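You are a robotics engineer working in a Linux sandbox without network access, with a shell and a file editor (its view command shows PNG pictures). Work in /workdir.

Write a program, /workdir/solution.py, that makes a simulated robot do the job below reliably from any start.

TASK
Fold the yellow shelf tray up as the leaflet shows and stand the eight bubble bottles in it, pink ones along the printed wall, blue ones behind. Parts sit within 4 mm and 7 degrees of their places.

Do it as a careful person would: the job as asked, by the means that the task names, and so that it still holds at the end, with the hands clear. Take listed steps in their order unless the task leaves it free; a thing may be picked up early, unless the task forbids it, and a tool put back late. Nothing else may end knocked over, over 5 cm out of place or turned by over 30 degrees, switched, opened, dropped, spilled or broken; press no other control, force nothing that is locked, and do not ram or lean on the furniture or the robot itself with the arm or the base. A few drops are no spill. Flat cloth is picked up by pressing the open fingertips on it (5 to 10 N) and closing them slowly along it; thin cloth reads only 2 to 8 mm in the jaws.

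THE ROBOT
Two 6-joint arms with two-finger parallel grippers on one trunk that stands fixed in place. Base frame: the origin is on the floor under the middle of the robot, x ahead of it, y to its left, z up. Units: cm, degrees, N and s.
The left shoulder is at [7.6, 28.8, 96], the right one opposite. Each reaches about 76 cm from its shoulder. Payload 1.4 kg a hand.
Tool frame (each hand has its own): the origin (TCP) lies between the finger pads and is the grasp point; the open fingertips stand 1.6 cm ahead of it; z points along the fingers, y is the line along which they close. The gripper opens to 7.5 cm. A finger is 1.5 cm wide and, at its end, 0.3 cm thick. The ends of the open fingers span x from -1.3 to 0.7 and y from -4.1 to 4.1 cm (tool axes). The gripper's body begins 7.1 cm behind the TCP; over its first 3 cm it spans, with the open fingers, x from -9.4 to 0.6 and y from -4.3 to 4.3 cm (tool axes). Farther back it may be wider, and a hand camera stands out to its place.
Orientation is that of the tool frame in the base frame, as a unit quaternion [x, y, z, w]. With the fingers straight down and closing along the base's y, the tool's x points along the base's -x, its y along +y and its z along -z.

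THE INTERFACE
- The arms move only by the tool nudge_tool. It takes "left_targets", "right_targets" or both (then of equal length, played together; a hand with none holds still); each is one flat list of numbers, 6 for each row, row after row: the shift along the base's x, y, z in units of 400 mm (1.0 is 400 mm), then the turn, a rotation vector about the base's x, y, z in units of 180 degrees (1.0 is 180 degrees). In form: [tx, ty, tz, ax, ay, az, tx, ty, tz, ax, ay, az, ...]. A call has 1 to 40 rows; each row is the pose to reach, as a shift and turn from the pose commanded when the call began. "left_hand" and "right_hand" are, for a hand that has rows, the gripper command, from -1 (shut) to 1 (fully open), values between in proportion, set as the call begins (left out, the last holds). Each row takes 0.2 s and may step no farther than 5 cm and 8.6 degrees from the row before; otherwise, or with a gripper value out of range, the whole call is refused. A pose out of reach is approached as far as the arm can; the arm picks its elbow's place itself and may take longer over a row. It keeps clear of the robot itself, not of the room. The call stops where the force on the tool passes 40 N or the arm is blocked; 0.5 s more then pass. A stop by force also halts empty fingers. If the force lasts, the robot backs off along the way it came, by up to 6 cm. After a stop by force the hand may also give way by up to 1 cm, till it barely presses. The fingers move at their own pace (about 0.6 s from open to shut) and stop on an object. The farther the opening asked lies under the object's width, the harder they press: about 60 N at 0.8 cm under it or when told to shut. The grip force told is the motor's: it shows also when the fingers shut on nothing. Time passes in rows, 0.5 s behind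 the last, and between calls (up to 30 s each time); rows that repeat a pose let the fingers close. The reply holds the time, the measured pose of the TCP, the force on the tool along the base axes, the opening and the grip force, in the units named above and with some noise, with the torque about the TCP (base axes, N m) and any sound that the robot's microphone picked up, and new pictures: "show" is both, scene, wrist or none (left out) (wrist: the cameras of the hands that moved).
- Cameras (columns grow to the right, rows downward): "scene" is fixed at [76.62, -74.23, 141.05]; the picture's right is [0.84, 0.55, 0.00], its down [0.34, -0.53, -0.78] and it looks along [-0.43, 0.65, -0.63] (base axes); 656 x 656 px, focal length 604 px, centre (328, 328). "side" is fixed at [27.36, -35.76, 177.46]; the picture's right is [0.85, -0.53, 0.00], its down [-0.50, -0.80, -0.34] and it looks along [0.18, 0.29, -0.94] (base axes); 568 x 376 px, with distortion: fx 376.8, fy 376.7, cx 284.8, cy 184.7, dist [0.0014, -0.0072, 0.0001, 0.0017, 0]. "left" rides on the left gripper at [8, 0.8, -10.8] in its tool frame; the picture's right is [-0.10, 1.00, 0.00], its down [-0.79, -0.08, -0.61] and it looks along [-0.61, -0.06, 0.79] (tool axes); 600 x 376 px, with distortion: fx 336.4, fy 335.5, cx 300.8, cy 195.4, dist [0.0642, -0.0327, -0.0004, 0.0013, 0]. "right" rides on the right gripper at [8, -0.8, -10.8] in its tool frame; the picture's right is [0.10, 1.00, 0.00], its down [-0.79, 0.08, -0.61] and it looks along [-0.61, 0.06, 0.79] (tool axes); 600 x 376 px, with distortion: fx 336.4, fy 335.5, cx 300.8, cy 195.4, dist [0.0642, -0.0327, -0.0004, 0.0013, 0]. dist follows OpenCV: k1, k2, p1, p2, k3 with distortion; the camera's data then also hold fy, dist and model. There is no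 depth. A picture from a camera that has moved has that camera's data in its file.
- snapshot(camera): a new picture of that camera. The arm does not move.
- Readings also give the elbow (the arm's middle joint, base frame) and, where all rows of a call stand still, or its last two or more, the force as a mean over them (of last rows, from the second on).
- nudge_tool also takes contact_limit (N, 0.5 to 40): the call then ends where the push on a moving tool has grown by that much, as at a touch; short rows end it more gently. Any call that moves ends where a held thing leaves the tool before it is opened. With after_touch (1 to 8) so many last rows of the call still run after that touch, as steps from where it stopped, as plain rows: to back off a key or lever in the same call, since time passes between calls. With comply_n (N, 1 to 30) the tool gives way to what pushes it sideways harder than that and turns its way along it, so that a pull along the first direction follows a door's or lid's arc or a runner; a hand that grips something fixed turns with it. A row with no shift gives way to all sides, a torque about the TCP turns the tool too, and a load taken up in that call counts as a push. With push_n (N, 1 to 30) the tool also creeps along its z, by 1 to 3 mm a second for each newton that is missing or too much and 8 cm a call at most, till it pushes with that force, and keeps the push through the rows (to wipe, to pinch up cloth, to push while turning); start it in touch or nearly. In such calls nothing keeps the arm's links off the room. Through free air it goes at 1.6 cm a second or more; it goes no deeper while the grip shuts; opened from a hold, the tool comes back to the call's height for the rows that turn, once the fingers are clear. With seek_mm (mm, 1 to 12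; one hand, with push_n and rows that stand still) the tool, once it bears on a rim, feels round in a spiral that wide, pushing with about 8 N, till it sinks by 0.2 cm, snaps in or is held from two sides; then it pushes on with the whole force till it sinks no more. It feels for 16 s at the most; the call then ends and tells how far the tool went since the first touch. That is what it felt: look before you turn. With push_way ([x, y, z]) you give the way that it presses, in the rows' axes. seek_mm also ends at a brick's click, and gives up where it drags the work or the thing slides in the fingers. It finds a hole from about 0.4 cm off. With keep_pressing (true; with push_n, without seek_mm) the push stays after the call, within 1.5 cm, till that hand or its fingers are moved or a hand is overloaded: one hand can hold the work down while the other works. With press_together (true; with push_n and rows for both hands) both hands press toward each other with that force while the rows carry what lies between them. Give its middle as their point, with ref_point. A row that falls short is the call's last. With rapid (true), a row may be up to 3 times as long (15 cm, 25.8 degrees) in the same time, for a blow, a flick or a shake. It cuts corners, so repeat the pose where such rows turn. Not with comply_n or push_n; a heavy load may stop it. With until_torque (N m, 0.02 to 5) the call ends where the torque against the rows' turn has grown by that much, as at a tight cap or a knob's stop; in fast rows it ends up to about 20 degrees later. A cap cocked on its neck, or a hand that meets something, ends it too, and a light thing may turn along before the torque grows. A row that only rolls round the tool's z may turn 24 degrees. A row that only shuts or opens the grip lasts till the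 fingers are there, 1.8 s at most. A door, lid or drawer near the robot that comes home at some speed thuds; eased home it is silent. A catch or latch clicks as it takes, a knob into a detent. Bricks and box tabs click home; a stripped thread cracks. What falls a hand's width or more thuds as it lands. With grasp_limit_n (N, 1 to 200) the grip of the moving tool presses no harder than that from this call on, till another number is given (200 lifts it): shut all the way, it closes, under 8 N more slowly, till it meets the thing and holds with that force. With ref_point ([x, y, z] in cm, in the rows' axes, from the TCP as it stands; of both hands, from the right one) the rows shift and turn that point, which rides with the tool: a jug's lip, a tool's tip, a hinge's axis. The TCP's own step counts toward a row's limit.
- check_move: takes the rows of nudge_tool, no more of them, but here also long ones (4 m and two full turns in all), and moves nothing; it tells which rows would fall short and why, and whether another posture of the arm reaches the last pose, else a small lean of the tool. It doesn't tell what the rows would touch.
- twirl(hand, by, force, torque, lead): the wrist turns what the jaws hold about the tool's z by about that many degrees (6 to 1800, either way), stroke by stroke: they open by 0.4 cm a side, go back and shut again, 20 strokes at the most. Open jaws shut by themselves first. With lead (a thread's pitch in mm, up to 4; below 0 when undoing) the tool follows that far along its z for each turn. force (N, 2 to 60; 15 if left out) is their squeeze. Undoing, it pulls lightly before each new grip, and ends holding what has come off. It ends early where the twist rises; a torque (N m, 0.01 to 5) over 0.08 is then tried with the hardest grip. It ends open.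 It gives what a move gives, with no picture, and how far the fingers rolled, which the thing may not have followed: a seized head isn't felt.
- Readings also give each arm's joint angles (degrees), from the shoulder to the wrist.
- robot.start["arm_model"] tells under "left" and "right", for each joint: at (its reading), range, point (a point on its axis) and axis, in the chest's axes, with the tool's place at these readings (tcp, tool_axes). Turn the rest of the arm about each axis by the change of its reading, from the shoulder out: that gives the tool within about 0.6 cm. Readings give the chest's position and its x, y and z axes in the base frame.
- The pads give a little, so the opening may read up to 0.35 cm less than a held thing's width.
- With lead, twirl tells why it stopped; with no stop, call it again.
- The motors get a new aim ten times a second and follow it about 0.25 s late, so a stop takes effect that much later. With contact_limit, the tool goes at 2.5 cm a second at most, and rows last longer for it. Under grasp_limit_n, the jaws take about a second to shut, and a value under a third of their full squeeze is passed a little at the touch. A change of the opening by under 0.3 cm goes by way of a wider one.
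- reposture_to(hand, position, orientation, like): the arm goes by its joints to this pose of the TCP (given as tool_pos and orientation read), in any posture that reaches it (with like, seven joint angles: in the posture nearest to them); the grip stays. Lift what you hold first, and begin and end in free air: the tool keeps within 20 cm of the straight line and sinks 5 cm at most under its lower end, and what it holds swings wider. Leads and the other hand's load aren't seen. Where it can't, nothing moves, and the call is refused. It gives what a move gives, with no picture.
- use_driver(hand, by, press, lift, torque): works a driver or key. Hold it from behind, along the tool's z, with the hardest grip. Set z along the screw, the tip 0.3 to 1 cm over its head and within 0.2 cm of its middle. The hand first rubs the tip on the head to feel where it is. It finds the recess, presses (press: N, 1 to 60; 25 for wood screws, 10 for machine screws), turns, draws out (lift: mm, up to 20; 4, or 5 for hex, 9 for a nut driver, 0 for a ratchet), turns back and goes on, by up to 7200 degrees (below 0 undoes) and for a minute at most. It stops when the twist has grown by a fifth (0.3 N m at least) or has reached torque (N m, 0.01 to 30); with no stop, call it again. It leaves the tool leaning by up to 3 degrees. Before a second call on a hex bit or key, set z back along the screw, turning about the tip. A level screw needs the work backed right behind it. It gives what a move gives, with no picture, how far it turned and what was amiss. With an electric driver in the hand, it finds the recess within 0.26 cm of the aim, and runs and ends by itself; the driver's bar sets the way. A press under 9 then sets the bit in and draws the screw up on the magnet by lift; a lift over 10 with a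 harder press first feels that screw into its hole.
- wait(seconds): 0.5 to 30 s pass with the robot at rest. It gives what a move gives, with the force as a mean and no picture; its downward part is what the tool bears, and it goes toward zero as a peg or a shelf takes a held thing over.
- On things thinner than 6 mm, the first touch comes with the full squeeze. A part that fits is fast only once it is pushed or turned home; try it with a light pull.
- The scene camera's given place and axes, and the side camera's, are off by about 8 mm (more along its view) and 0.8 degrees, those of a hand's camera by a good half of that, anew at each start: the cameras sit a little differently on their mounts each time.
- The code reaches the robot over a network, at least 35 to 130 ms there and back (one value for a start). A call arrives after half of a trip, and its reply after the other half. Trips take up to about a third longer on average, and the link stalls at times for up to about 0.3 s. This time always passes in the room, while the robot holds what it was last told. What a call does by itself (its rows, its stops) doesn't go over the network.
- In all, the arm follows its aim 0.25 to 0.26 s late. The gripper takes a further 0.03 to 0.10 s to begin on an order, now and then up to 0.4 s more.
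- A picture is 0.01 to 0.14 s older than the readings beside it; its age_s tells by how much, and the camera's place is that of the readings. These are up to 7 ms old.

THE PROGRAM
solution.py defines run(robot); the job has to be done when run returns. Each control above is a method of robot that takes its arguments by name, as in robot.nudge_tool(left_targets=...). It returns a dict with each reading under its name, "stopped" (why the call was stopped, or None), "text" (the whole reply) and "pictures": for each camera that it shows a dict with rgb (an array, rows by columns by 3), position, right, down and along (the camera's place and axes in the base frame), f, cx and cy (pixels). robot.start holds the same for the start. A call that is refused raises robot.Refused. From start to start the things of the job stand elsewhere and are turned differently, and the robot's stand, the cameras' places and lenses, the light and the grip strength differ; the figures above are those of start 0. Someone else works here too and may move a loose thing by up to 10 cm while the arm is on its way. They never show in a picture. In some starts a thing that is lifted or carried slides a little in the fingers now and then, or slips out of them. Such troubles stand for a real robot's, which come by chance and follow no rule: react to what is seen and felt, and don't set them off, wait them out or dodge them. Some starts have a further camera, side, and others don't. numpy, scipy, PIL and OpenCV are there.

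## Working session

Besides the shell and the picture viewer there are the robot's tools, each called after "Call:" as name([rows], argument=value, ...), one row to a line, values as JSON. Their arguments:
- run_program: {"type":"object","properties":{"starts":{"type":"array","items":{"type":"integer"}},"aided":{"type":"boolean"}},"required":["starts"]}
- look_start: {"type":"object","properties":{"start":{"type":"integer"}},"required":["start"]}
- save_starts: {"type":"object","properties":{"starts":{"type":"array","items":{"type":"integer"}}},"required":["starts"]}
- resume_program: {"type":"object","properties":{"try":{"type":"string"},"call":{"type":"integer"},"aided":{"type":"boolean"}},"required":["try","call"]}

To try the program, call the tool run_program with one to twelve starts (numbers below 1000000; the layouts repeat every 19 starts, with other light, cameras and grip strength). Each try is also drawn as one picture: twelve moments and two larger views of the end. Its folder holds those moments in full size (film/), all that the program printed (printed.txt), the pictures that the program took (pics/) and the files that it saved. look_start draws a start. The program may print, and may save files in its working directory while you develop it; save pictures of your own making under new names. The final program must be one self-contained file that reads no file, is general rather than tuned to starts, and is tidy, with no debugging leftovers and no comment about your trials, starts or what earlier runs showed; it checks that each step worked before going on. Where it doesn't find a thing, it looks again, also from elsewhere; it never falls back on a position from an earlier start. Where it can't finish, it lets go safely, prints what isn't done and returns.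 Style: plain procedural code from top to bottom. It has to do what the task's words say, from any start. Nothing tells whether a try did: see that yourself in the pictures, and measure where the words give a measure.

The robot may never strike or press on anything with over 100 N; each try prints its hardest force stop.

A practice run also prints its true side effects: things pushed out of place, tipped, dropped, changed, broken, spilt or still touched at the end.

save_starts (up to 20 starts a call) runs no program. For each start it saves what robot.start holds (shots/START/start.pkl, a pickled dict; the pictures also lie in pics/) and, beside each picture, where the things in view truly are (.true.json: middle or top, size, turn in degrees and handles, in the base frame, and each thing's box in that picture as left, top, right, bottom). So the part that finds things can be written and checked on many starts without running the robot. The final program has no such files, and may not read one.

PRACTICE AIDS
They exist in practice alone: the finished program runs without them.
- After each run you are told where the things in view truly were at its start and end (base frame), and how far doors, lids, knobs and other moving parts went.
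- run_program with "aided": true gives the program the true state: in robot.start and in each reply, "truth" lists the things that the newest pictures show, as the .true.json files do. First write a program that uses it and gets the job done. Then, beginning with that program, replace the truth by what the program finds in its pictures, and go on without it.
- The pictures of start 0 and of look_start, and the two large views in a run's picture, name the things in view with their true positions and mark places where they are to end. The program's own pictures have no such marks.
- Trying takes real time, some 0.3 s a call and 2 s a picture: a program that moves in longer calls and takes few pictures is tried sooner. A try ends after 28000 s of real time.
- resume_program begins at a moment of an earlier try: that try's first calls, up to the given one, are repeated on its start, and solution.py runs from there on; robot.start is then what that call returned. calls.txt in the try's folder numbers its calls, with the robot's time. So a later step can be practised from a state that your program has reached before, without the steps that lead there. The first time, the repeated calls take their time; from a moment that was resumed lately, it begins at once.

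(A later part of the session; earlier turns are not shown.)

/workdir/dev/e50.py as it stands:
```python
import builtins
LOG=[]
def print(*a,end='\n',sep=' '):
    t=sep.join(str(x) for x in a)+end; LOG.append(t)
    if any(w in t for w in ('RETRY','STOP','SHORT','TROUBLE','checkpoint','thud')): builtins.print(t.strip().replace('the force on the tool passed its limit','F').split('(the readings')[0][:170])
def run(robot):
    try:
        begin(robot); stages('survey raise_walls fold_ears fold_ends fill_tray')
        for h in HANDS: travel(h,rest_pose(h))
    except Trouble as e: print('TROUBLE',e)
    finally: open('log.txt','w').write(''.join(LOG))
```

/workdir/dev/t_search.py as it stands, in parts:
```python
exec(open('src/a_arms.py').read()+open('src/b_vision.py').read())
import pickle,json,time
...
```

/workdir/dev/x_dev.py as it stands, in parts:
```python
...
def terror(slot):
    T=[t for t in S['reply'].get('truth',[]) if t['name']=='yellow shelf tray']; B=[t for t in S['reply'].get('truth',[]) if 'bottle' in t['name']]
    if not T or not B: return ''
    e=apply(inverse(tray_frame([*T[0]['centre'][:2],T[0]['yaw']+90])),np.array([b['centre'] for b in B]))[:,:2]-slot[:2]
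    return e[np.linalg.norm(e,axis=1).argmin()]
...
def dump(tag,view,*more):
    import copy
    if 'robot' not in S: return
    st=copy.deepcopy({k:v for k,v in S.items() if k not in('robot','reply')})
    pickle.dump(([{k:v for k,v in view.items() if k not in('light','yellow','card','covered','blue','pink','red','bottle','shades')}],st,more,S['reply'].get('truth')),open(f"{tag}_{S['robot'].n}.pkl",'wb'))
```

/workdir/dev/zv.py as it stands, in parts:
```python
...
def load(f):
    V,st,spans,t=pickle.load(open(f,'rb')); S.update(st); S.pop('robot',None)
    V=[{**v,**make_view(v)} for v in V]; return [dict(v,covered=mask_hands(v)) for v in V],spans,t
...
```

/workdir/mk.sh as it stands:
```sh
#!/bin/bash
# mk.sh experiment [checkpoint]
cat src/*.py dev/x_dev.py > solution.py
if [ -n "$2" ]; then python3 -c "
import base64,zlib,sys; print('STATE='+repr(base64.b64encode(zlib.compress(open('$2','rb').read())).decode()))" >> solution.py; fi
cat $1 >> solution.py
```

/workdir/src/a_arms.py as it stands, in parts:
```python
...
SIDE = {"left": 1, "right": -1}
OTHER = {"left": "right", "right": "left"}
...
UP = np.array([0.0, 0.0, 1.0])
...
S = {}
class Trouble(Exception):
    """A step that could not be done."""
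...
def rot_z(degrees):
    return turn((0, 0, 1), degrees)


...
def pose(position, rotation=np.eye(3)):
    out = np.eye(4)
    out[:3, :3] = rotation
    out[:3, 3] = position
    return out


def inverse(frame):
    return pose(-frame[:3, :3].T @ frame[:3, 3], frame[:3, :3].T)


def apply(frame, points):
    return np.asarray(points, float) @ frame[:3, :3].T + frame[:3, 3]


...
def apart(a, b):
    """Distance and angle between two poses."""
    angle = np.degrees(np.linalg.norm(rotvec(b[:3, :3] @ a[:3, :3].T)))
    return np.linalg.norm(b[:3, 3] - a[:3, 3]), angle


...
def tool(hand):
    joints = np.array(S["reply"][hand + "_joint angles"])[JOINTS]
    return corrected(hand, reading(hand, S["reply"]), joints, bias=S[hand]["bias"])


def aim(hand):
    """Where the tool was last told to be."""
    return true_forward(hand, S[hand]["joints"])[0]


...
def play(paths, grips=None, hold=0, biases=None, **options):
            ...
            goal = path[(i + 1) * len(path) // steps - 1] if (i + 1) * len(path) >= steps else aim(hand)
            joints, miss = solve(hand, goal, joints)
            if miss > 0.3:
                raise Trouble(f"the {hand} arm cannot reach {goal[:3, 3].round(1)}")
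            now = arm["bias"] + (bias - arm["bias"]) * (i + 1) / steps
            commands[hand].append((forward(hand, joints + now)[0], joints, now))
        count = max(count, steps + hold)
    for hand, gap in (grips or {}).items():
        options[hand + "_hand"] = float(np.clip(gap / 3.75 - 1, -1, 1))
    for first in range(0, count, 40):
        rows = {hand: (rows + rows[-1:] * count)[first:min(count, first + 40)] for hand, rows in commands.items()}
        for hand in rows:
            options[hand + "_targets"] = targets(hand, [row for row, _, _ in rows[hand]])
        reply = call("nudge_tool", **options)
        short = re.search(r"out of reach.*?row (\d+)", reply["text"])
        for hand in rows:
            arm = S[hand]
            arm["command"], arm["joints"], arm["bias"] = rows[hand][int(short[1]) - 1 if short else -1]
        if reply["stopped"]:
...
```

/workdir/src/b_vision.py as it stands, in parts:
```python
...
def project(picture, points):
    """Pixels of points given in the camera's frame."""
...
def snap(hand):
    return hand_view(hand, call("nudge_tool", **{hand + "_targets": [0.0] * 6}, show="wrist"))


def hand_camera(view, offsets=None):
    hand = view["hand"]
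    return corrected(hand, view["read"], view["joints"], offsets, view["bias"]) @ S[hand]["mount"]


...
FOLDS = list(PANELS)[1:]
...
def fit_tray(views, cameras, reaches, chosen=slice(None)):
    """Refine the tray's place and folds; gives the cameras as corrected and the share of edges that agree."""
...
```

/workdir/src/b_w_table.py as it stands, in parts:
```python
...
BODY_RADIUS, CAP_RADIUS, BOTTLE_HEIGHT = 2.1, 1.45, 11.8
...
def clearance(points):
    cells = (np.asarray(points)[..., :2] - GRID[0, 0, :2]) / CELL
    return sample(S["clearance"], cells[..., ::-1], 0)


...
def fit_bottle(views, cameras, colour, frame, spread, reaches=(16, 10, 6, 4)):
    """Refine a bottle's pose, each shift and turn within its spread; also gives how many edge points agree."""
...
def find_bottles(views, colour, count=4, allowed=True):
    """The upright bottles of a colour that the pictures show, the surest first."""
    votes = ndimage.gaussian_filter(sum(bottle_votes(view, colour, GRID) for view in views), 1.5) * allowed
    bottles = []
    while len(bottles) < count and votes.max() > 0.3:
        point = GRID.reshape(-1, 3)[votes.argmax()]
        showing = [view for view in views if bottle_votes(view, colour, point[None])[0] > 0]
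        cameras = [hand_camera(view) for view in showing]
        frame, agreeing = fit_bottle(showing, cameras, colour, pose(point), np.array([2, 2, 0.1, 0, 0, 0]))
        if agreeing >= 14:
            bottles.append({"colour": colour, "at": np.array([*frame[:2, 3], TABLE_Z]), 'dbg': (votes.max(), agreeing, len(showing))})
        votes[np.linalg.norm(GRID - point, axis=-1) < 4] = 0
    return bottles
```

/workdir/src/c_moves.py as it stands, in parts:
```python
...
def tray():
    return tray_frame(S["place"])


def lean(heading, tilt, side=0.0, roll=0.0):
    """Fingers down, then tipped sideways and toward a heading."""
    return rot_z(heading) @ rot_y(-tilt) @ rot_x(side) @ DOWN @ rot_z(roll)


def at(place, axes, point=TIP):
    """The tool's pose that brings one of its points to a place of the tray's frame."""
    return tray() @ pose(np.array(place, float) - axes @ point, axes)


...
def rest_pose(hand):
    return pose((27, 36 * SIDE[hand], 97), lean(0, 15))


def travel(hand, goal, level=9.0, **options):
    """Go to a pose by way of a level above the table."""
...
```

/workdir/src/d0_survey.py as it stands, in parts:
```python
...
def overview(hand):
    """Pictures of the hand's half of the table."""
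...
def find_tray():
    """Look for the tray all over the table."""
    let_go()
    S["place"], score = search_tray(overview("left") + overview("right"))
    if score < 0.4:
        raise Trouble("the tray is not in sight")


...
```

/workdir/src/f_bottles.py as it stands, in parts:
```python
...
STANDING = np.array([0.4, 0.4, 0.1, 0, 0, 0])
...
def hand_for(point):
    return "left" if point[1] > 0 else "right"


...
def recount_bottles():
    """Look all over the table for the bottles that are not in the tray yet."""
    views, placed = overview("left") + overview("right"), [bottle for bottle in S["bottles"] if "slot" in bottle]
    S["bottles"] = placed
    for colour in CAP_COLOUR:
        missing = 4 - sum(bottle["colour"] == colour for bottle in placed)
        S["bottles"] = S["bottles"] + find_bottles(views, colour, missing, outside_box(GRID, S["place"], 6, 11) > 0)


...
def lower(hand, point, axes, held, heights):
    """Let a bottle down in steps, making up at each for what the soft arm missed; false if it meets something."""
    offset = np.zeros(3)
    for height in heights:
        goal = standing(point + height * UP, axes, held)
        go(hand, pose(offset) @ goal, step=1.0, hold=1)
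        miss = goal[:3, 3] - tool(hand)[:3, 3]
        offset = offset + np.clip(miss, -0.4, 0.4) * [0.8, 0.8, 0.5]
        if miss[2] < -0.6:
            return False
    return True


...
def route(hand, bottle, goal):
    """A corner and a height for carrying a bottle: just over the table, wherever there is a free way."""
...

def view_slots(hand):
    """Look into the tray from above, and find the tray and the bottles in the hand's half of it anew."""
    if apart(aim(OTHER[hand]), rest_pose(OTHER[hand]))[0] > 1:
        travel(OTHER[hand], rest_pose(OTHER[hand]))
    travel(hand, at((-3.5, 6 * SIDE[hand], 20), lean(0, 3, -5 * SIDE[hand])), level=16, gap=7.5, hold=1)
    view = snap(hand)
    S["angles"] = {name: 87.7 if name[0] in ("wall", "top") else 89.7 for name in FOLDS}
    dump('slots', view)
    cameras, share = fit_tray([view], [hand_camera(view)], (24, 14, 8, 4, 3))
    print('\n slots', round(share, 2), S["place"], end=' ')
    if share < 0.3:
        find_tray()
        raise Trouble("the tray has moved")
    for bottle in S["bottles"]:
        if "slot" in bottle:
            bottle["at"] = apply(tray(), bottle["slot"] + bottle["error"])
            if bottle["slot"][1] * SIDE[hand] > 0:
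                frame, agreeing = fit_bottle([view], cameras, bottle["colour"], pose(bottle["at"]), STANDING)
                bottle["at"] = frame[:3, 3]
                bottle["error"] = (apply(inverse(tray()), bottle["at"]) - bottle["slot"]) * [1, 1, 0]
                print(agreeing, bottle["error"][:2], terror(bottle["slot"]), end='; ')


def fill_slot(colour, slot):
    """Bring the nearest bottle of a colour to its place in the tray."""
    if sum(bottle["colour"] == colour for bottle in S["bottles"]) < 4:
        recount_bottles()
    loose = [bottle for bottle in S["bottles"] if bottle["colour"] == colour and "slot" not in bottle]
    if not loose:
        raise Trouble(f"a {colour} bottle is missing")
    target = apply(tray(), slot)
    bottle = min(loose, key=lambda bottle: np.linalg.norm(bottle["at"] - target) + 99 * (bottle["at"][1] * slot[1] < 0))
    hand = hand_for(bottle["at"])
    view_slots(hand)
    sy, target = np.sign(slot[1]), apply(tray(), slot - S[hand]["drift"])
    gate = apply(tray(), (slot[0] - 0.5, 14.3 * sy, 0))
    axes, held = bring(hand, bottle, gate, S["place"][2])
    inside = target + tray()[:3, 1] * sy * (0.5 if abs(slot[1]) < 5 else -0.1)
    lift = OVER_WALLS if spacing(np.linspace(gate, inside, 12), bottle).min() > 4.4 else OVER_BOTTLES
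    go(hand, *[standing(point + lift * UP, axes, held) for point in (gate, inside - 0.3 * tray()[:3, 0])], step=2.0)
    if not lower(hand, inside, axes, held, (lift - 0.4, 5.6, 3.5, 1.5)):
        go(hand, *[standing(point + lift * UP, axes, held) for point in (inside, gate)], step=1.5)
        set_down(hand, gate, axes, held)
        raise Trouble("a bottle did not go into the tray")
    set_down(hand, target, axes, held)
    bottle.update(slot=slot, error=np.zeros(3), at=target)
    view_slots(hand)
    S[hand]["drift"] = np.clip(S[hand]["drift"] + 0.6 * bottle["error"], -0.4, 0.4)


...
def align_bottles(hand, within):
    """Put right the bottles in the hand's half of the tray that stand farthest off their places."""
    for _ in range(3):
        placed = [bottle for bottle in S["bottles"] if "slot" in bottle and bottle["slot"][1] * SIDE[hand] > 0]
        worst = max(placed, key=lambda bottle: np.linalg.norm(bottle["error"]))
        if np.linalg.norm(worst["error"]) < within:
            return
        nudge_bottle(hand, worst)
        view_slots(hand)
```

Call:
run_program(starts=[1], aided=true)

```text
start 1: the program ran to its end; ended at 1 s after 15 calls; force stops 0; side effects: none; picture: runs/121_start1/film.png
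truly, at the start (base frame, cm): yellow shelf tray middle [44.5, -2.1, 74.1], turned -109.0 degrees; small bubble bottle middle [36.2, 18.0, 79.9], turned 18.0 degrees; small bubble bottle middle [37.3, -36.8, 79.9], turned 17.0 degrees; small bubble bottle middle [40.6, 32.6, 79.9], turned -108.0 degrees; small bubble bottle middle [42.5, -44.1, 79.9], turned 63.0 degrees; small bubble bottle middle [47.4, -34.2, 79.9], turned 60.0 degrees; small bubble bottle middle [54.5, 26.1, 79.9], turned -2.0 degrees; small bubble bottle middle [59.7, -33.3, 79.9], turned 111.0 degrees; small bubble bottle middle [64.0, 30.8, 79.9], turned 67.0 degrees; yellow shelf tray right inner wall middle [38.4, -19.6, 74.1], turned to -0.0 degrees (shut 90.0, open 0.0); yellow shelf tray right wall top middle [39.3, -17.0, 74.1], turned to -0.0 degrees (shut 90.0, open 0.0); yellow shelf tray right outer wall middle [40.2, -14.4, 74.1], turned to 0.0 degrees (shut 90.0, open 0.0); yellow shelf tray right front ear middle [33.0, -11.3, 74.1], turned to 0.0 degrees (shut 90.0, open 0.0); yellow shelf tray right back ear middle [47.7, -16.5, 74.1], turned to -0.0 degrees (shut 90.0, open 0.0); yellow shelf tray front wall middle [37.1, 0.5, 74.1], turned to -0.0 degrees (shut 90.0, open 0.0); yellow shelf tray back wall middle [52.0, -4.7, 74.1], turned to -0.0 degrees (shut 90.0, open 0.0)
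truly, at the end (base frame, cm): yellow shelf tray middle [44.5, -2.1, 74.1], turned -109.0 degrees; small bubble bottle middle [36.2, 18.0, 79.9], turned 18.0 degrees; small bubble bottle middle [37.3, -36.8, 79.9], turned 17.0 degrees; small bubble bottle middle [40.6, 32.6, 79.9], turned -108.0 degrees; small bubble bottle middle [42.5, -44.1, 79.9], turned 63.0 degrees; small bubble bottle middle [47.4, -34.2, 79.9], turned 60.0 degrees; small bubble bottle middle [54.5, 26.1, 79.9], turned -2.0 degrees; small bubble bottle middle [59.7, -33.3, 79.9], turned 111.0 degrees; small bubble bottle middle [64.0, 30.8, 79.9], turned 67.0 degrees; yellow shelf tray right inner wall middle [38.4, -19.6, 74.1], turned to -0.0 degrees (shut 90.0, open 0.0); yellow shelf tray right wall top middle [39.3, -17.0, 74.1], turned to -0.0 degrees (shut 90.0, open 0.0); yellow shelf tray right outer wall middle [40.2, -14.4, 74.1], turned to 0.0 degrees (shut 90.0, open 0.0); yellow shelf tray right front ear middle [33.0, -11.3, 74.1], turned to 0.0 degrees (shut 90.0, open 0.0); yellow shelf tray right back ear middle [47.7, -16.5, 74.1], turned to -0.0 degrees (shut 90.0, open 0.0); yellow shelf tray front wall middle [37.1, 0.5, 74.1], turned to -0.0 degrees (shut 90.0, open 0.0); yellow shelf tray back wall middle [52.0, -4.7, 74.1], turned to -0.0 degrees (shut 90.0, open 0.0)
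truly, parts that move: yellow shelf tray right inner wall turns from 90 (shut) to 0 (open) degrees: -0 at the start, -0 to -0 on the way, -0 at the end; yellow shelf tray right wall top turns from 90 (shut) to 0 (open) degrees: -0 at the start, -0 to -0 on the way, -0 at the end; yellow shelf tray right outer wall turns from 90 (shut) to 0 (open) degrees: 0 at the start, 0 to 0 on the way, 0 at the end; yellow shelf tray right front ear turns from 90 (shut) to 0 (open) degrees: 0 at the start, 0 to 0 on the way, 0 at the end; yellow shelf tray right back ear turns from 90 (shut) to 0 (open) degrees: -0 at the start, -0 to -0 on the way, -0 at the end; yellow shelf tray front wall turns from 90 (shut) to 0 (open) degrees: -0 at the start, -0 to -0 on the way, -0 at the end; yellow shelf tray back wall turns from 90 (shut) to 0 (open) degrees: -0 at the start, -0 to -0 on the way, -0 at the end
62 25 every row is in reach
62 30 every row is in reach
62 35 every row is in reach
62 40 every row is in reach
62 45 every row is in reach
64 25 every row is in reach
64 30 every row is in reach
64 35 every row is in reach
64 40 every row is in reach
64 45 every row is in reach
66 25 every row is in reach
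66 30 every row is in reach
66 35 every row is in reach
66 40 every row is in reach
66 45 every row is in reach
```

```bash
cd /workdir; cat > dev/t21.py <<'E'
__name__='x'; exec(open('/workdir/dev/zb.py').read())
V,_,t=load('runs/115_start1/slots_886.pkl')
for b in S['bottles']: print(b['colour'],b['at'],'slot' in b,clearance(b['at'][None]))
b=[b for b in S['bottles'] if 'slot' not in b and b['at'][1]>0][0]
gate=apply(tray(),(-3.05,14.3,0)); print(route('left',b,gate))
print(clearance(np.linspace(b['at'],gate,12)))
E
python3 dev/t21.py
```

```text
blue [45.91 -0.61 74.32] True [15.91]
blue [45.96  4.2  74.3 ] True [15.96]
blue [46.06  8.94 74.3 ] True [16.06]
blue [45.92 -5.31 74.34] True [15.92]
pink [40.87  4.35 74.3 ] True [10.87]
pink [40.92 -0.62 74.38] True [10.92]
pink [ 58.11 -34.84  74.  ] False [8.89]
pink [ 58.13 -34.85  74.  ] False [8.87]Traceback (most recent call last):
  File "/workdir/dev/t21.py", line 4, in <module>
    b=[b for b in S['bottles'] if 'slot' not in b and b['at'][1]>0][0]
      ~~~~~~~~~~~~~~~~~~~~~~~~~~~~~~~~~~~~~~~~~~~~~~~~~~~~~~~~~~~~~^^^
IndexError: list index out of range
```

```bash
cd /workdir; python3 - <<'E'
p='src/a_arms.py'; s=open(p).read()
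s=s.replace('''        options[hand + "_hand"] = float(np.clip(gap / 3.75 - 1, -1, 1))
''','''        options[hand + "_hand"] = float(np.clip(gap / 3.75 - 1, -1, 1))
        S[hand]["adrift"] |= gap > 0 and S[hand]["bias"].any() and S["reply"][hand + "_grasp_force"] > 5
''')
open(p,'w').write(s)
p='src/b_w_table.py'; s=open(p).read()
s=s.replace('''        if agreeing >= 14:
''','''        if agreeing >= 14 and all(np.linalg.norm(frame[:2, 3] - bottle["at"][:2]) > 3 for bottle in bottles):
''')
open(p,'w').write(s)
p='src/f_bottles.py'; s=open(p).read()
s=s.replace('''        miss = goal[:3, 3] - tool(hand)[:3, 3]
''','''        miss = point + height * UP - apply(tool(hand), held[:3, 3])
''')
a=s.index('def view_slots'); b=s.index('def fill_slot')
s=s[:a]+'''def placed_bottles(sy=0):
    """The bottles in the tray, or in the half of it at the end sy."""
    return [bottle for bottle in S["bottles"] if "slot" in bottle and bottle["slot"][1] * sy >= 0]


def mask_caps(view, camera):
    """Mark the caps of the bottles in the tray, so that yellow ones are not taken for card."""
    ring = np.array([rot_z(angle) @ (CAP_RADIUS + 0.5, 0, z) for angle in range(0, 360, 30) for z in (9.2, 12.1)])
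    for bottle in placed_bottles():
        pixels = project(view, apply(inverse(camera) @ tray(), ring + bottle["slot"] + bottle["error"]))
        cv2.fillConvexPoly(view["bottle"], cv2.convexHull(pixels.astype(np.int32)), 1)


def view_slots(hand):
    """Look into the tray from its end and its front, and find the tray and the bottles in the hand's half anew."""
    sy, views = SIDE[hand], []
    if apart(aim(OTHER[hand]), rest_pose(OTHER[hand]))[0] > 1:
        travel(OTHER[hand], rest_pose(OTHER[hand]))
    for goal in at((0, 11.5 * sy, 17.5), lean(-90 * sy, 0)), at((-5.5, 6 * sy, 20), lean(0, 3, -5 * sy)):
        travel(hand, goal, level=16, gap=7.5, hold=1)
        views.append(snap(hand))
    dump('slots', views)
    for reaches in (24, 14, 8), (14, 8, 4, 3):
        S["angles"] = {name: 87.7 if name[0] in ("wall", "top") else 89.7 for name in FOLDS}
        cameras, share = fit_tray(views, [hand_camera(view) for view in views], reaches)
        for view, camera in zip(views, cameras):
            mask_caps(view, camera)
    print('\\n slots', round(share, 2), S["place"], end=' ')
    if share < 0.3:
        find_tray()
        raise Trouble("the tray has moved")
    for bottle in placed_bottles():
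        bottle["at"] = apply(tray(), bottle["slot"] + bottle["error"])
    for bottle in placed_bottles(sy):
        frame, agreeing = fit_bottle(views, cameras, bottle["colour"], pose(bottle["at"]), STANDING)
        bottle["at"] = frame[:3, 3]
        bottle["error"] = (apply(inverse(tray()), bottle["at"]) - bottle["slot"]) * [1, 1, 0]
        print(agreeing, bottle["error"][:2], terror(bottle["slot"]), end='; ')


'''+s[b:]
s=s.replace('''    views, placed = overview("left") + overview("right"), [bottle for bottle in S["bottles"] if "slot" in bottle]
''','''    views, placed = overview("left") + overview("right"), placed_bottles()
''')
s=s.replace('''    sy, target = np.sign(slot[1]), apply(tray(), slot - S[hand]["drift"])
    gate = apply(tray(), (slot[0] - 0.5, 14.3 * sy, 0))
''','''    sy, target = np.sign(slot[1]), apply(tray(), slot - S[hand]["drift"])
    gate = apply(tray(), (slot[0] - 0.5, 14.3 * SIDE[hand], 0))
''')
s=s.replace('''    view_slots(hand)
    S[hand]["drift"] =''','''    view_slots(hand_for(slot))
    S[hand]["drift"] =''')
s=s.replace('''        placed = [bottle for bottle in S["bottles"] if "slot" in bottle and bottle["slot"][1] * SIDE[hand] > 0]
        worst = max(placed, key''','''        worst = max(placed_bottles(SIDE[hand]), key''')
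open(p,'w').write(s)
p='dev/x_dev.py'; s=open(p).read()
s=s.replace('''pickle.dump(([{k:v for k,v in view.items() if k not in('light','yellow','card','covered','blue','pink','red','bottle','shades')}],st,more''','''pickle.dump(([{k:v for k,v in w.items() if k not in('light','yellow','card','covered','blue','pink','red','bottle','shades')} for w in (view if isinstance(view,list) else [view])],st,more''')
open(p,'w').write(s)
E
./mk.sh dev/e50.py; du -sh runs; df -h /workdir | tail -1
```

```text
3.0G	runs
/dev/vda        252G  4.5G   77G   6% /
```

Call:
run_program(starts=[0,1,2,3], aided=true)

```text
start 0: the program ran to its end; ended at 1533 s after 957 calls; force stops 0; side effects: none; picture: runs/122_start0/film.png
truly, at the start (base frame, cm): yellow shelf tray middle [44.0, -1.8, 74.1], turned -108.0 degrees; small bubble bottle middle [41.3, 25.5, 79.9], turned 4.0 degrees; small bubble bottle middle [42.9, -30.2, 79.9], turned 167.0 degrees; small bubble bottle middle [44.5, 34.3, 79.9], turned 35.0 degrees; small bubble bottle middle [36.6, -38.7, 79.9], turned 72.0 degrees; small bubble bottle middle [56.8, -29.0, 79.9], turned 7.0 degrees; small bubble bottle middle [49.6, 22.2, 79.9], turned -28.0 degrees; small bubble bottle middle [58.8, -42.8, 79.9], turned 13.0 degrees; small bubble bottle middle [63.6, 21.7, 79.9], turned 69.0 degrees; yellow shelf tray front wall middle [36.5, 0.7, 74.1], turned to -0.0 degrees (shut 90.0, open 0.0); yellow shelf tray left front ear middle [40.6, 12.5, 74.1], turned to -0.0 degrees (shut 90.0, open 0.0); yellow shelf tray left outer wall middle [48.1, 10.5, 74.1], turned to 0.0 degrees (shut 90.0, open 0.0); yellow shelf tray left wall top middle [49.0, 13.2, 74.1], turned to -0.0 degrees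 (shut 90.0, open 0.0); yellow shelf tray left inner wall middle [49.8, 15.8, 74.1], turned to -0.0 degrees (shut 90.0, open 0.0); yellow shelf tray right front ear middle [32.7, -11.3, 74.1], turned to 0.0 degrees (shut 90.0, open 0.0); yellow shelf tray back wall middle [51.5, -4.3, 74.1], turned to -0.0 degrees (shut 90.0, open 0.0)
truly, at the end (base frame, cm): yellow shelf tray middle [42.8, 1.9, 74.1], turned -90.0 degrees; small bubble bottle middle [45.5, 9.0, 80.2], turned 10.0 degrees; small bubble bottle middle [45.4, -0.5, 80.2], turned 172.0 degrees; small bubble bottle middle [45.5, 4.1, 80.2], turned 28.0 degrees; small bubble bottle middle [45.4, -4.9, 80.2], turned 90.0 degrees; small bubble bottle middle [40.2, -0.4, 80.2], turned 7.0 degrees; small bubble bottle middle [40.2, 9.1, 80.2], turned -18.0 degrees; small bubble bottle middle [40.2, -5.2, 80.2], turned 28.0 degrees; small bubble bottle middle [40.2, 4.2, 80.2], turned 76.0 degrees; yellow shelf tray left wall top middle [42.8, 12.2, 79.1], turned to 88.0 degrees (shut 90.0, open 0.0); yellow shelf tray left front ear middle [39.6, 12.1, 76.5], turned to 89.4 degrees (shut 90.0, open 0.0); yellow shelf tray left outer wall middle [42.8, 12.5, 76.6], turned to 89.4 degrees (shut 90.0, open 0.0); yellow shelf tray left inner wall middle [42.8, 11.8, 76.7], turned to 91.1 degrees (shut 90.0, open 0.0); yellow shelf tray left back ear middle [45.9, 12.2, 76.5], turned to 89.5 degrees (shut 90.0, open 0.0); yellow shelf tray right wall top middle [42.8, -8.3, 79.0], turned to 90.0 degrees (shut 90.0, open 0.0); yellow shelf tray right front ear middle [39.7, -8.3, 76.5], turned to 89.4 degrees (shut 90.0, open 0.0)
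truly, parts that move: yellow shelf tray front wall turns from 90 (shut) to 0 (open) degrees: -0 at the start, -0 to 144.5 on the way, 88.8 at the end; yellow shelf tray left front ear turns from 90 (shut) to 0 (open) degrees: -0 at the start, -18 to 147.9 on the way, 89.4 at the end; yellow shelf tray left outer wall turns from 90 (shut) to 0 (open) degrees: 0 at the start, 0 to 90.6 on the way, 89.4 at the end; yellow shelf tray left wall top turns from 90 (shut) to 0 (open) degrees: -0 at the start, -0.1 to 99.1 on the way, 88 at the end; yellow shelf tray left inner wall turns from 90 (shut) to 0 (open) degrees: -0 at the start, -0 to 109.4 on the way, 91.1 at the end; yellow shelf tray right front ear turns from 90 (shut) to 0 (open) degrees: 0 at the start, -6.8 to 152.1 on the way, 89.4 at the end; yellow shelf tray back wall turns from 90 (shut) to 0 (open) degrees: -0 at the start, -0 to 146.7 on the way, 89.2 at the end; yellow shelf tray right inner wall turns from 90 (shut) to 0 (open) degrees: -0 at the start, -0 to 110.6 on the way, 89.1 at the end
checkpoint survey call 37
checkpoint raise_walls call 254
checkpoint fold_ears call 363
checkpoint fold_ends call 509
checkpoint fill_tray call 955

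start 1: the program ran to its end; ended at 1448 s after 889 calls; force stops 0; side effects: none; picture: runs/122_start1/film.png
truly, at the start (base frame, cm): yellow shelf tray middle [44.5, -2.1, 74.1], turned -109.0 degrees; small bubble bottle middle [36.2, 18.0, 79.9], turned 18.0 degrees; small bubble bottle middle [37.3, -36.8, 79.9], turned 17.0 degrees; small bubble bottle middle [40.6, 32.6, 79.9], turned -108.0 degrees; small bubble bottle middle [42.5, -44.1, 79.9], turned 63.0 degrees; small bubble bottle middle [47.4, -34.2, 79.9], turned 60.0 degrees; small bubble bottle middle [54.5, 26.1, 79.9], turned -2.0 degrees; small bubble bottle middle [59.7, -33.3, 79.9], turned 111.0 degrees; small bubble bottle middle [64.0, 30.8, 79.9], turned 67.0 degrees; yellow shelf tray right inner wall middle [38.4, -19.6, 74.1], turned to -0.0 degrees (shut 90.0, open 0.0); yellow shelf tray right wall top middle [39.3, -17.0, 74.1], turned to -0.0 degrees (shut 90.0, open 0.0); yellow shelf tray right outer wall middle [40.2, -14.4, 74.1], turned to 0.0 degrees (shut 90.0, open 0.0); yellow shelf tray right front ear middle [33.0, -11.3, 74.1], turned to 0.0 degrees (shut 90.0, open 0.0); yellow shelf tray right back ear middle [47.7, -16.5, 74.1], turned to -0.0 degrees (shut 90.0, open 0.0); yellow shelf tray front wall middle [37.1, 0.5, 74.1], turned to -0.0 degrees (shut 90.0, open 0.0); yellow shelf tray back wall middle [52.0, -4.7, 74.1], turned to -0.0 degrees (shut 90.0, open 0.0)
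truly, at the end (base frame, cm): yellow shelf tray middle [42.9, 1.8, 74.1], turned -90.0 degrees; small bubble bottle middle [45.5, 8.9, 80.2], turned 42.0 degrees; small bubble bottle middle [45.5, -0.4, 80.2], turned 30.0 degrees; small bubble bottle middle [45.6, 4.1, 80.2], turned -115.0 degrees; small bubble bottle middle [45.4, -5.1, 80.2], turned 85.0 degrees; small bubble bottle middle [40.3, -0.5, 80.2], turned 67.0 degrees; small bubble bottle middle [40.3, 4.3, 80.2], turned 1.0 degrees; small bubble bottle middle [40.2, -5.3, 80.2], turned 116.0 degrees; small bubble bottle middle [40.4, 9.0, 80.2], turned 65.0 degrees; yellow shelf tray left wall top middle [42.9, 12.1, 79.1], turned to 86.9 degrees (shut 90.0, open 0.0); yellow shelf tray left front ear middle [39.7, 12.0, 76.5], turned to 89.4 degrees (shut 90.0, open 0.0); yellow shelf tray left outer wall middle [42.9, 12.4, 76.6], turned to 89.4 degrees (shut 90.0, open 0.0); yellow shelf tray left inner wall middle [42.9, 11.7, 76.7], turned to 92.3 degrees (shut 90.0, open 0.0); yellow shelf tray right wall top middle [42.9, -8.4, 79.0], turned to 90.1 degrees (shut 90.0, open 0.0); yellow shelf tray left back ear middle [46.1, 12.0, 76.6], turned to 89.4 degrees (shut 90.0, open 0.0); yellow shelf tray right front ear middle [39.7, -8.4, 76.5], turned to 89.4 degrees (shut 90.0, open 0.0)
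truly, parts that move: yellow shelf tray right inner wall turns from 90 (shut) to 0 (open) degrees: -0 at the start, -0 to 111.5 on the way, 89.1 at the end; yellow shelf tray right wall top turns from 90 (shut) to 0 (open) degrees: -0 at the start, -0 to 98.1 on the way, 90.1 at the end; yellow shelf tray right outer wall turns from 90 (shut) to 0 (open) degrees: 0 at the start, 0 to 90.5 on the way, 89.4 at the end; yellow shelf tray right front ear turns from 90 (shut) to 0 (open) degrees: 0 at the start, -5.5 to 150.5 on the way, 89.4 at the end; yellow shelf tray right back ear turns from 90 (shut) to 0 (open) degrees: -0 at the start, -9.9 to 143.2 on the way, 89.4 at the end; yellow shelf tray front wall turns from 90 (shut) to 0 (open) degrees: -0 at the start, -0 to 144.1 on the way, 88.7 at the end; yellow shelf tray back wall turns from 90 (shut) to 0 (open) degrees: -0 at the start, -0 to 146.3 on the way, 86.3 at the end; yellow shelf tray left front ear turns from 90 (shut) to 0 (open) degrees: -0 at the start, -16.8 to 147.7 on the way, 89.4 at the end
checkpoint survey call 37
checkpoint raise_walls call 228
checkpoint fold_ears call 336
checkpoint fold_ends call 482
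checkpoint fill_tray call 887

start 2: the program ran to its end; ended at 1774 s after 1120 calls; force stops 1, the hardest at 40 N; side effects: none; picture: runs/122_start2/film.png
truly, at the start (base frame, cm): yellow shelf tray middle [36.9, 9.8, 74.1], turned -101.0 degrees; small bubble bottle middle [25.3, 26.2, 79.9], turned 12.0 degrees; small bubble bottle middle [28.5, -23.7, 79.9], turned 19.0 degrees; small bubble bottle middle [26.9, 47.7, 79.9], turned 22.0 degrees; small bubble bottle middle [26.2, -33.7, 79.9], turned 56.0 degrees; small bubble bottle middle [42.7, -20.7, 79.9], turned -128.0 degrees; small bubble bottle middle [48.4, 27.0, 79.9], turned -2.0 degrees; small bubble bottle middle [33.6, -32.7, 79.9], turned -72.0 degrees; small bubble bottle middle [43.5, 39.9, 79.9], turned 129.0 degrees; yellow shelf tray left front ear middle [31.7, 23.6, 74.1], turned to -0.0 degrees (shut 90.0, open 0.0); yellow shelf tray left outer wall middle [39.4, 22.5, 74.1], turned to 0.0 degrees (shut 90.0, open 0.0); yellow shelf tray left wall top middle [39.9, 25.3, 74.1], turned to -0.0 degrees (shut 90.0, open 0.0); yellow shelf tray left inner wall middle [40.4, 28.0, 74.1], turned to -0.0 degrees (shut 90.0, open 0.0); yellow shelf tray front wall middle [29.1, 11.3, 74.1], turned to -0.0 degrees (shut 90.0, open 0.0); yellow shelf tray left back ear middle [46.9, 20.6, 74.1], turned to 0.0 degrees (shut 90.0, open 0.0); yellow shelf tray back wall middle [44.7, 8.3, 74.1], turned to -0.0 degrees (shut 90.0, open 0.0)
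truly, at the end (base frame, cm): yellow shelf tray middle [42.4, 1.7, 74.1], turned -91.0 degrees; small bubble bottle middle [45.0, 4.0, 80.2], turned 22.0 degrees; small bubble bottle middle [44.8, -0.5, 80.2], turned 10.0 degrees; small bubble bottle middle [45.0, 8.7, 80.2], turned -21.0 degrees; small bubble bottle middle [44.7, -5.4, 80.2], turned 61.0 degrees; small bubble bottle middle [39.8, -5.4, 80.2], turned -136.0 degrees; small bubble bottle middle [39.8, 4.0, 80.2], turned 1.0 degrees; small bubble bottle middle [39.8, -0.4, 80.2], turned -61.0 degrees; small bubble bottle middle [39.9, 8.6, 80.2], turned 113.0 degrees; yellow shelf tray left wall top middle [42.5, 12.0, 79.1], turned to 88.1 degrees (shut 90.0, open 0.0); yellow shelf tray left front ear middle [39.3, 12.0, 76.6], turned to 89.4 degrees (shut 90.0, open 0.0); yellow shelf tray left outer wall middle [42.5, 12.3, 76.6], turned to 89.4 degrees (shut 90.0, open 0.0); yellow shelf tray left inner wall middle [42.5, 11.6, 76.7], turned to 91.0 degrees (shut 90.0, open 0.0); yellow shelf tray right wall top middle [42.2, -8.5, 79.0], turned to 90.1 degrees (shut 90.0, open 0.0); yellow shelf tray left back ear middle [45.7, 11.9, 76.6], turned to 89.4 degrees (shut 90.0, open 0.0); yellow shelf tray right front ear middle [39.0, -8.4, 76.6], turned to 89.4 degrees (shut 90.0, open 0.0)
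truly, parts that move: yellow shelf tray left front ear turns from 90 (shut) to 0 (open) degrees: -0 at the start, -1.3 to 151.4 on the way, 89.4 at the end; yellow shelf tray left outer wall turns from 90 (shut) to 0 (open) degrees: 0 at the start, 0 to 90.5 on the way, 89.4 at the end; yellow shelf tray left wall top turns from 90 (shut) to 0 (open) degrees: -0 at the start, -0.1 to 98.4 on the way, 88.1 at the end; yellow shelf tray left inner wall turns from 90 (shut) to 0 (open) degrees: -0 at the start, -0 to 106.9 on the way, 91 at the end; yellow shelf tray front wall turns from 90 (shut) to 0 (open) degrees: -0 at the start, -0 to 143.4 on the way, 87.6 at the end; yellow shelf tray left back ear turns from 90 (shut) to 0 (open) degrees: 0 at the start, -10.7 to 140.9 on the way, 89.4 at the end; yellow shelf tray back wall turns from 90 (shut) to 0 (open) degrees: -0 at the start, -0 to 146.8 on the way, 86.8 at the end; yellow shelf tray right inner wall turns from 90 (shut) to 0 (open) degrees: -0 at the start, -0 to 108.1 on the way, 89 at the end
checkpoint survey call 37
STOP call 197 stopped in row 4 (left hand): F at 40 N 
RETRY begin_walls () stopped in row 4 (left hand): F at 40 N 
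checkpoint raise_walls call 305
checkpoint fold_ears call 413
checkpoint fold_ends call 561
checkpoint fill_tray call 1118

start 3: the program ran to its end; ended at 1643 s after 989 calls; force stops 1, the hardest at 40 N; side effects: none; picture: runs/122_start3/film.png
truly, at the start (base frame, cm): yellow shelf tray middle [48.2, -2.2, 74.1], turned -77.0 degrees; small bubble bottle middle [36.2, 14.2, 79.9], turned -18.0 degrees; small bubble bottle middle [38.0, -37.0, 79.9], turned 26.0 degrees; small bubble bottle middle [38.5, 32.1, 79.9], turned 40.0 degrees; small bubble bottle middle [42.4, -44.9, 79.9], turned -51.0 degrees; small bubble bottle middle [57.8, -27.6, 79.9], turned 142.0 degrees; small bubble bottle middle [42.7, 24.4, 79.9], turned 94.0 degrees; small bubble bottle middle [55.4, -50.1, 79.9], turned 110.0 degrees; small bubble bottle middle [64.5, 28.2, 79.9], turned 104.0 degrees; yellow shelf tray right front ear middle [43.5, -16.2, 74.1], turned to 0.0 degrees (shut 90.0, open 0.0); yellow shelf tray front wall middle [40.5, -4.0, 74.1], turned to -0.0 degrees (shut 90.0, open 0.0); yellow shelf tray right outer wall middle [51.2, -14.9, 74.1], turned to 0.0 degrees (shut 90.0, open 0.0); yellow shelf tray right wall top middle [51.8, -17.6, 74.1], turned to -0.0 degrees (shut 90.0, open 0.0); yellow shelf tray right inner wall middle [52.4, -20.3, 74.1], turned to -0.0 degrees (shut 90.0, open 0.0); yellow shelf tray right back ear middle [58.7, -12.7, 74.1], turned to -0.0 degrees (shut 90.0, open 0.0); yellow shelf tray left front ear middle [37.8, 8.2, 74.1], turned to -0.0 degrees (shut 90.0, open 0.0)
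truly, at the end (base frame, cm): yellow shelf tray middle [42.2, 1.9, 74.1], turned -90.0 degrees; small bubble bottle middle [44.8, 8.8, 80.2], turned 9.0 degrees; small bubble bottle middle [44.7, -0.3, 80.2], turned 41.0 degrees; small bubble bottle middle [44.7, 4.4, 80.2], turned 36.0 degrees; small bubble bottle middle [44.9, -5.1, 80.2], turned -26.0 degrees; small bubble bottle middle [39.8, -0.4, 80.2], turned 141.0 degrees; small bubble bottle middle [39.7, 4.3, 80.2], turned 102.0 degrees; small bubble bottle middle [39.5, -5.1, 80.2], turned 134.0 degrees; small bubble bottle middle [39.5, 9.1, 80.2], turned 105.0 degrees; yellow shelf tray left wall top middle [42.1, 12.1, 79.0], turned to 89.4 degrees (shut 90.0, open 0.0); yellow shelf tray left front ear middle [39.0, 12.1, 76.5], turned to 89.4 degrees (shut 90.0, open 0.0); yellow shelf tray left outer wall middle [42.1, 12.5, 76.6], turned to 89.4 degrees (shut 90.0, open 0.0); yellow shelf tray left inner wall middle [42.1, 11.7, 76.6], turned to 89.7 degrees (shut 90.0, open 0.0); yellow shelf tray right wall top middle [42.2, -8.3, 79.1], turned to 86.1 degrees (shut 90.0, open 0.0); yellow shelf tray right front ear middle [39.1, -8.3, 76.5], turned to 89.4 degrees (shut 90.0, open 0.0); yellow shelf tray left back ear middle [45.4, 12.1, 76.6], turned to 89.4 degrees (shut 90.0, open 0.0)
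truly, parts that move: yellow shelf tray right front ear turns from 90 (shut) to 0 (open) degrees: 0 at the start, -5.4 to 155 on the way, 89.4 at the end; yellow shelf tray front wall turns from 90 (shut) to 0 (open) degrees: -0 at the start, -0 to 144 on the way, 88.3 at the end; yellow shelf tray right outer wall turns from 90 (shut) to 0 (open) degrees: 0 at the start, 0 to 90.6 on the way, 89.4 at the end; yellow shelf tray right wall top turns from 90 (shut) to 0 (open) degrees: -0 at the start, -0.1 to 98.4 on the way, 86.1 at the end; yellow shelf tray right inner wall turns from 90 (shut) to 0 (open) degrees: -0 at the start, -0 to 111 on the way, 93 at the end; yellow shelf tray right back ear turns from 90 (shut) to 0 (open) degrees: -0 at the start, -9.7 to 143.5 on the way, 89.4 at the end; yellow shelf tray left front ear turns from 90 (shut) to 0 (open) degrees: -0 at the start, -16.6 to 149 on the way, 89.4 at the end; yellow shelf tray left inner wall turns from 90 (shut) to 0 (open) degrees: -0 at the start, -0 to 105.9 on the way, 89.7 at the end
checkpoint survey call 37
STOP call 168 stopped in row 3 (left hand): F at 40 N 
RETRY begin_walls () stopped in row 3 (left hand): F at 40 N 
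checkpoint raise_walls call 277
checkpoint fold_ears call 385
checkpoint fold_ends call 532
checkpoint fill_tray call 987
```

```bash
cd /workdir; ls runs/122_start0 | grep -v pkl; for s in 0 1 2 3; do echo; echo start $s nudges $(grep -c nudge runs/122_start$s/log.txt); grep "^ slots" runs/122_start$s/log.txt | tail -3 | cut -c1-200; done; sed -n '/checkpoint fold_ends/,$p' runs/122_start2/log.txt | cut -c1-170 | head -50
```

```text
calls.txt
film
film.png
log.txt
pics
printed.txt
solution.py

start 0 nudges 8
 slots 0.62 [42.22  2.13  0.36] 41 [ 0.22 -0.14] [0.15 0.1 ]; 52 [0.06 0.2 ] [0.05 0.4 ]; 68 [ 0.03 -0.02] [-0.05  0.1 ]; 58 [ 0.09 -0.02] [-0.05  0.1 ]; 
 slots 0.62 [42.26  2.09  0.29] 40 [ 0.17 -0.17] [0.15 0.1 ]; 50 [0.05 0.17] [0.05 0.4 ]; 70 [-0.   -0.02] [-0.05  0.1 ]; 59 [ 0.08 -0.04] [-0.05  0.1 ]; 
 slots 0.6 [42.2   2.1   0.32] 38 [ 0.09 -0.21] [0.05 0.  ]; 49 [0.08 0.16] [0.05 0.4 ]; 71 [ 0.02 -0.  ] [-0.05  0.1 ]; 59 [ 0.08 -0.02] [-0.05  0.1 ]; 

start 1 nudges 6
 slots 0.53 [43.1   2.03  0.34] 47 [ 0.13 -0.01] [0.05 0.2 ]; 57 [0.03 0.11] [-0.05  0.3 ]; 62 [0.16 0.06] [0.05 0.1 ]; 72 [0.2  0.12] [0.05 0.3 ]; 
 slots 0.54 [43.13  2.06  0.3 ] 45 [ 0.15 -0.04] [0.05 0.2 ]; 59 [0.04 0.1 ] [-0.05  0.3 ]; 64 [ 0.2  -0.04] [0.05 0.1 ]; 72 [-0.02 -0.1 ] [-0.15  0.1 ]; 
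 slots 0.57 [43.13  2.07  0.42] 47 [ 0.16 -0.05] [0.05 0.2 ]; 56 [0.04 0.08] [-0.05  0.3 ]; 63 [ 0.09 -0.11] [-0.05  0.1 ]; 72 [-0.03 -0.12] [-0.15  0.1 ]; 

start 2 nudges 14
 slots 0.58 [41.16  1.92 -0.06] 47 [ 0.07 -0.21] [-0.01  0.04]; 58 [-0.14 -0.05] [-0.13  0.14]; 71 [ 0.12 -0.03] [0.07 0.06]; 52 [0.07 0.09] [-0.01  0.25]; 
 slots 0.59 [41.23  1.92 -0.05] 47 [ 0.12 -0.18] [0.09 0.15]; 56 [-0.11 -0.06] [-0.13  0.14]; 70 [ 0.13 -0.06] [0.07 0.06]; 54 [0.08 0.03] [-0.01  0.25]; 
 slots 0.54 [41.25  1.92 -0.2 ] 48 [-0.05 -0.15] [-0.11  0.24]; 58 [-0.11 -0.05] [-0.13  0.14]; 71 [ 0.16 -0.06] [0.07 0.06]; 53 [0.15 0.01] [-0.01  0.25]; 

start 3 nudges 8
 slots 0.57 [42.02  1.59  0.42] 53 [-0.   -0.07] [-0.05  0.2 ]; 67 [0.12 0.04] [0.15 0.2 ]; 71 [0.22 0.01] [0.15 0.2 ]; 
 slots 0.56 [42.12  1.58  0.39] 51 [ 0.   -0.12] [-0.05  0.2 ]; 58 [ 0.09 -0.02] [0.15 0.2 ]; 75 [-0.16  0.05] [-0.15  0.2 ]; 56 [0.21 0.08] [0.15 0.2 ]; 
 slots 0.56 [42.07  1.61  0.35] 50 [ 0.03 -0.08] [-0.05  0.2 ]; 59 [0.13 0.03] [0.15 0.2 ]; 74 [-0.14  0.06] [-0.15  0.2 ]; 57 [0.16 0.05] [0.15 0.1 ]; 
checkpoint fold_ends call 561
clock 915.3

 slots 0.68 [41.27  1.69 -0.47] 
bring blue [29.5 40.5] [40. 22.] [43.43 15.98] 1.2 15 gap 2.87 27 [-0.02  0.07  0.59] in jaws 23 23 [-0.05 -0.02  0.03] [0.17 0.21] down [-0.01  0.04 -0.05]
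 slots 0.66 [41.33  1.72 -0.34] 72 [0.19 0.14] [0.11 0.05]; 
 nudge [2.55 2.4 ] down [0.05 0.01 0.06]
 slots 0.65 [41.35  1.66 -0.44] 71 [0.14 0.24] [0.01 0.14]; 
 nudge [2.55 2.4 ] down [ 0.09 -0.05  0.22]
 slots 0.65 [41.36  1.76 -0.36] 72 [0.11 0.14] [0.01 0.05]; 
 slots 0.68 [41.25  1.83 -0.24] 
bring blue [ 43. -35.] [ 44. -22.] [ 43.24 -12.48] 1.2 15 gap 2.88 22 [0.01 0.   0.58] in jaws 29 27 [-0.08 -0.02  0.02] [-0.22  0.29] down [-0.05 -0.1  -0.  ]
 slots 0.69 [41.26  1.86 -0.28] 69 [ 0.21 -0.09] [0.19 0.15]; 
 nudge [ 2.55 -2.4 ] down [0.02 0.03 0.15]
 slots 0.64 [41.23  1.88 -0.17] 68 [ 0.14 -0.13] [-0.01  0.04]; 
 slots 0.69 [41.3   1.65 -0.45] 73 [0.14 0.21] [0.01 0.05]; 
bring blue [25.6  47.61] [28. 44.] [43.46 15.93] 1.2 15 gap 2.87 25 [-0.06  0.1   0.59] in jaws 24 23 [-0.02  0.04  0.02] [0.32 0.1 ] down [-0.08  0.07 -0.08]
 slots 0.67 [41.27  1.55 -0.69] 48 [0.15 0.14] [0.01 0.05]; 61 [ 0.03 -0.01] [-0.07 -0.16]; 
 nudge [2.55 2.4 ] down [ 0.05 -0.09  0.25]
 slots 0.63 [41.32  1.57 -0.56] 46 [0.16 0.04] [ 0.11 -0.05]; 66 [ 0.04 -0.06] [-0.07 -0.16]; 
 slots 0.64 [41.21  1.77 -0.38] 66 [ 0.09 -0.14] [-0.01  0.04]; 
bring blue [ 25.16 -34.05] [ 34.16 -23.29] [ 43.16 -12.54] 13.3 15 gap 2.87 28 [ 0.08 -0.03  0.55] in jaws 28 28 [-0.06  0.    0.04] [-0.15  0.23] down [0.06 0.03 0.03]
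 slots 0.63 [41.13  1.99  0.02] 47 [ 0.09 -0.18] [-0.01  0.04]; 57 [0.19 0.11] [0.07 0.34]; 
 nudge [ 2.55 -7.2 ] down [-0.09 -0.01  0.  ]
 slots 0.63 [41.14  2.01 -0.04] 47 [ 0.11 -0.14] [-0.01  0.04]; 66 [-0.06 -0.07] [-0.13  0.14]; 
 slots 0.64 [41.29  1.76 -0.19] 45 [ 0.1  -0.01] [ 0.11 -0.05]; 63 [-0.01 -0.18] [-0.07 -0.16]; 
bring pink [50.5 36.5] [42. 22.] [38.29 16.07] 1.2 15 gap 2.88 32 [-0.02  0.09  0.63] in jaws 34 33 [ 0.01 -0.   -0.02] [0.08 0.27] down [ 0.07 -0.    0.24]
 slots 0.6 [41.27  1.64 -0.54] 45 [0.14 0.07] [ 0.11 -0.05]; 63 [ 0.02 -0.04] [-0.07 -0.16]; 66 [0.28 0.07] [ 0.21 -0.14]; 
 nudge [-2.55  2.4 ] down [-0.03  0.04  0.11]
 slots 0.62 [41.37  1.67 -0.36] 46 [0.11 0.1 ] [ 0.11 -0.05]; 65 [ 0.01 -0.01] [-0.07 -0.16]; 68 [0.01 0.2 ] [ 0.01 -0.04]; 
 nudge [-2.55  2.4 ] down [ 0.06 -0.02  0.16]
 slots 0.59 [41.3   1.62 -0.55] 42 [0.16 0.09] [ 0.11 -0.05]; 63 [ 0.04 -0.02] [-0.07 -0.16]; 68 [0.19 0.21] [ 0.11 -0.04]; 
 nudge [-2.55  2.4 ] down [ 0.14 -0.05  0.12]
 slots 0.6 [41.34  1.67 -0.53] 46 [0.12 0.08] [ 0.11 -0.05]; 65 [ 0.02 -0.05] [-0.07 -0.16]; 68 [ 0.15 -0.  ] [ 0.11 -0.24]; 
 slots 0.67 [41.21  1.91 -0.15] 48 [ 0.08 -0.15] [-0.01  0.04]; 64 [-0.07 -0.04] [-0.13  0.14]; 
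bring pink [ 35.5 -35. ] [ 36. -30.] [ 38.13 -12.38] 1.2 15 gap 2.88 32 [-0.07 -0.02  0.49] in jaws 33 33 [-0.06  0.02  0.04] [0.02 0.23] down [0.   0.   0.11]
 slots 0.62 [41.17  1.92 -0.08] 51 [ 0.1  -0.14] [-0.01  0.04]; 63 [-0.1  -0.06] [-0.13  0.14]; 65 [0.02 0.07] [-0.01  0.25]; 
 slots 0.63 [41.26  1.63 -0.57] 48 [0.15 0.06] [ 0.11 -0.05]; 64 [ 0.03 -0.07] [-0.07 -0.16]; 65 [ 0.22 -0.  ] [ 0.11 -0.24]; 
bring pink [42.25 40.03] [40. 26.] [38.36 15.96] 1.2 15 gap 2.87 34 [0.1  0.03 0.55] in jaws 34 34 [-0.05 -0.04  0.02] [-0.17  0.21] down [0.02 0.01 0.15]
 slots 0.55 [41.42  1.69  0.57] 42 [ 0.15 -0.09] [ 0.11 -0.05]; 57 [ 0.06 -0.19] [-0.07 -0.16]; 51 [ 0.24 -0.11] [ 0.11 -0.24]; 69 [ 0.11 -0.17] [-0.07 -0.34]; 
 nudge [-2.55  2.4 ] down [-0.06 -0.04  0.09]
 slots 0.62 [41.28  1.72 -0.37] 44 [0.16 0.1 ] [ 0.11 -0.05]; 55 [-0.02 -0.02] [-0.07 -0.16]; 46 [0.09 0.23] [-0.09  0.05]; 61 [ 0.08 -0.1 ] [-0.07 -0.34]; 
 nudge [-2.55  2.4 ] down [ 0.05 -0.03  0.03]
 slots 0.61 [41.28  1.66 -0.44] 43 [0.16 0.18] [ 0.11 -0.05]; 56 [-0.01  0.04] [-0.07 -0.16]; 50 [0.11 0.1 ] [-0.09 -0.15]; 61 [ 0.09 -0.03] [-0.07 -0.34]; 
 nudge [2.55 2.4 ] down [ 0.02 -0.01  0.13]
 slots 0.64 [41.33  1.69 -0.36] 44 [0.08 0.16] [ 0.01 -0.05]; 54 [-0.01  0.02] [-0.07 -0.16]; 49 [0.07 0.09] [-0.09 -0.15]; 66 [ 0.08 -0.06] [-0.07 -0.34]; 
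 slots 0.6 [41.2   1.89  0.02] 49 [ 0.08 -0.15] [-0.01  0.04]; 66 [-0.09 -0.04] [-0.13  0.14]; 65 [0.06 0.1 ] [-0.01  0.25]; 
bring pink [ 50.5 -35. ] [ 50. -34.] [ 38.16 -12.41] 1.2 15 gap 2.89 34 [ 0.   -0.06  0.66] in jaws 31 35 [-0.01  0.04 -0.17] [ 0.05 -0.3 ] down [0.1 0.  0.4]
 slots 0.52 [41.2   1.84 -0.18] 44 [ 0.1  -0.23] [-0.01  0.04]; 58 [-0.1  -0.08] [-0.13  0.14]; 60 [0.41 0.18] [0.37 0.36]; 55 [0.19 0.08] [-0.01  0.25]; 
 nudge [-2.55 -7.2 ] down [0.03 0.05 0.14]
```

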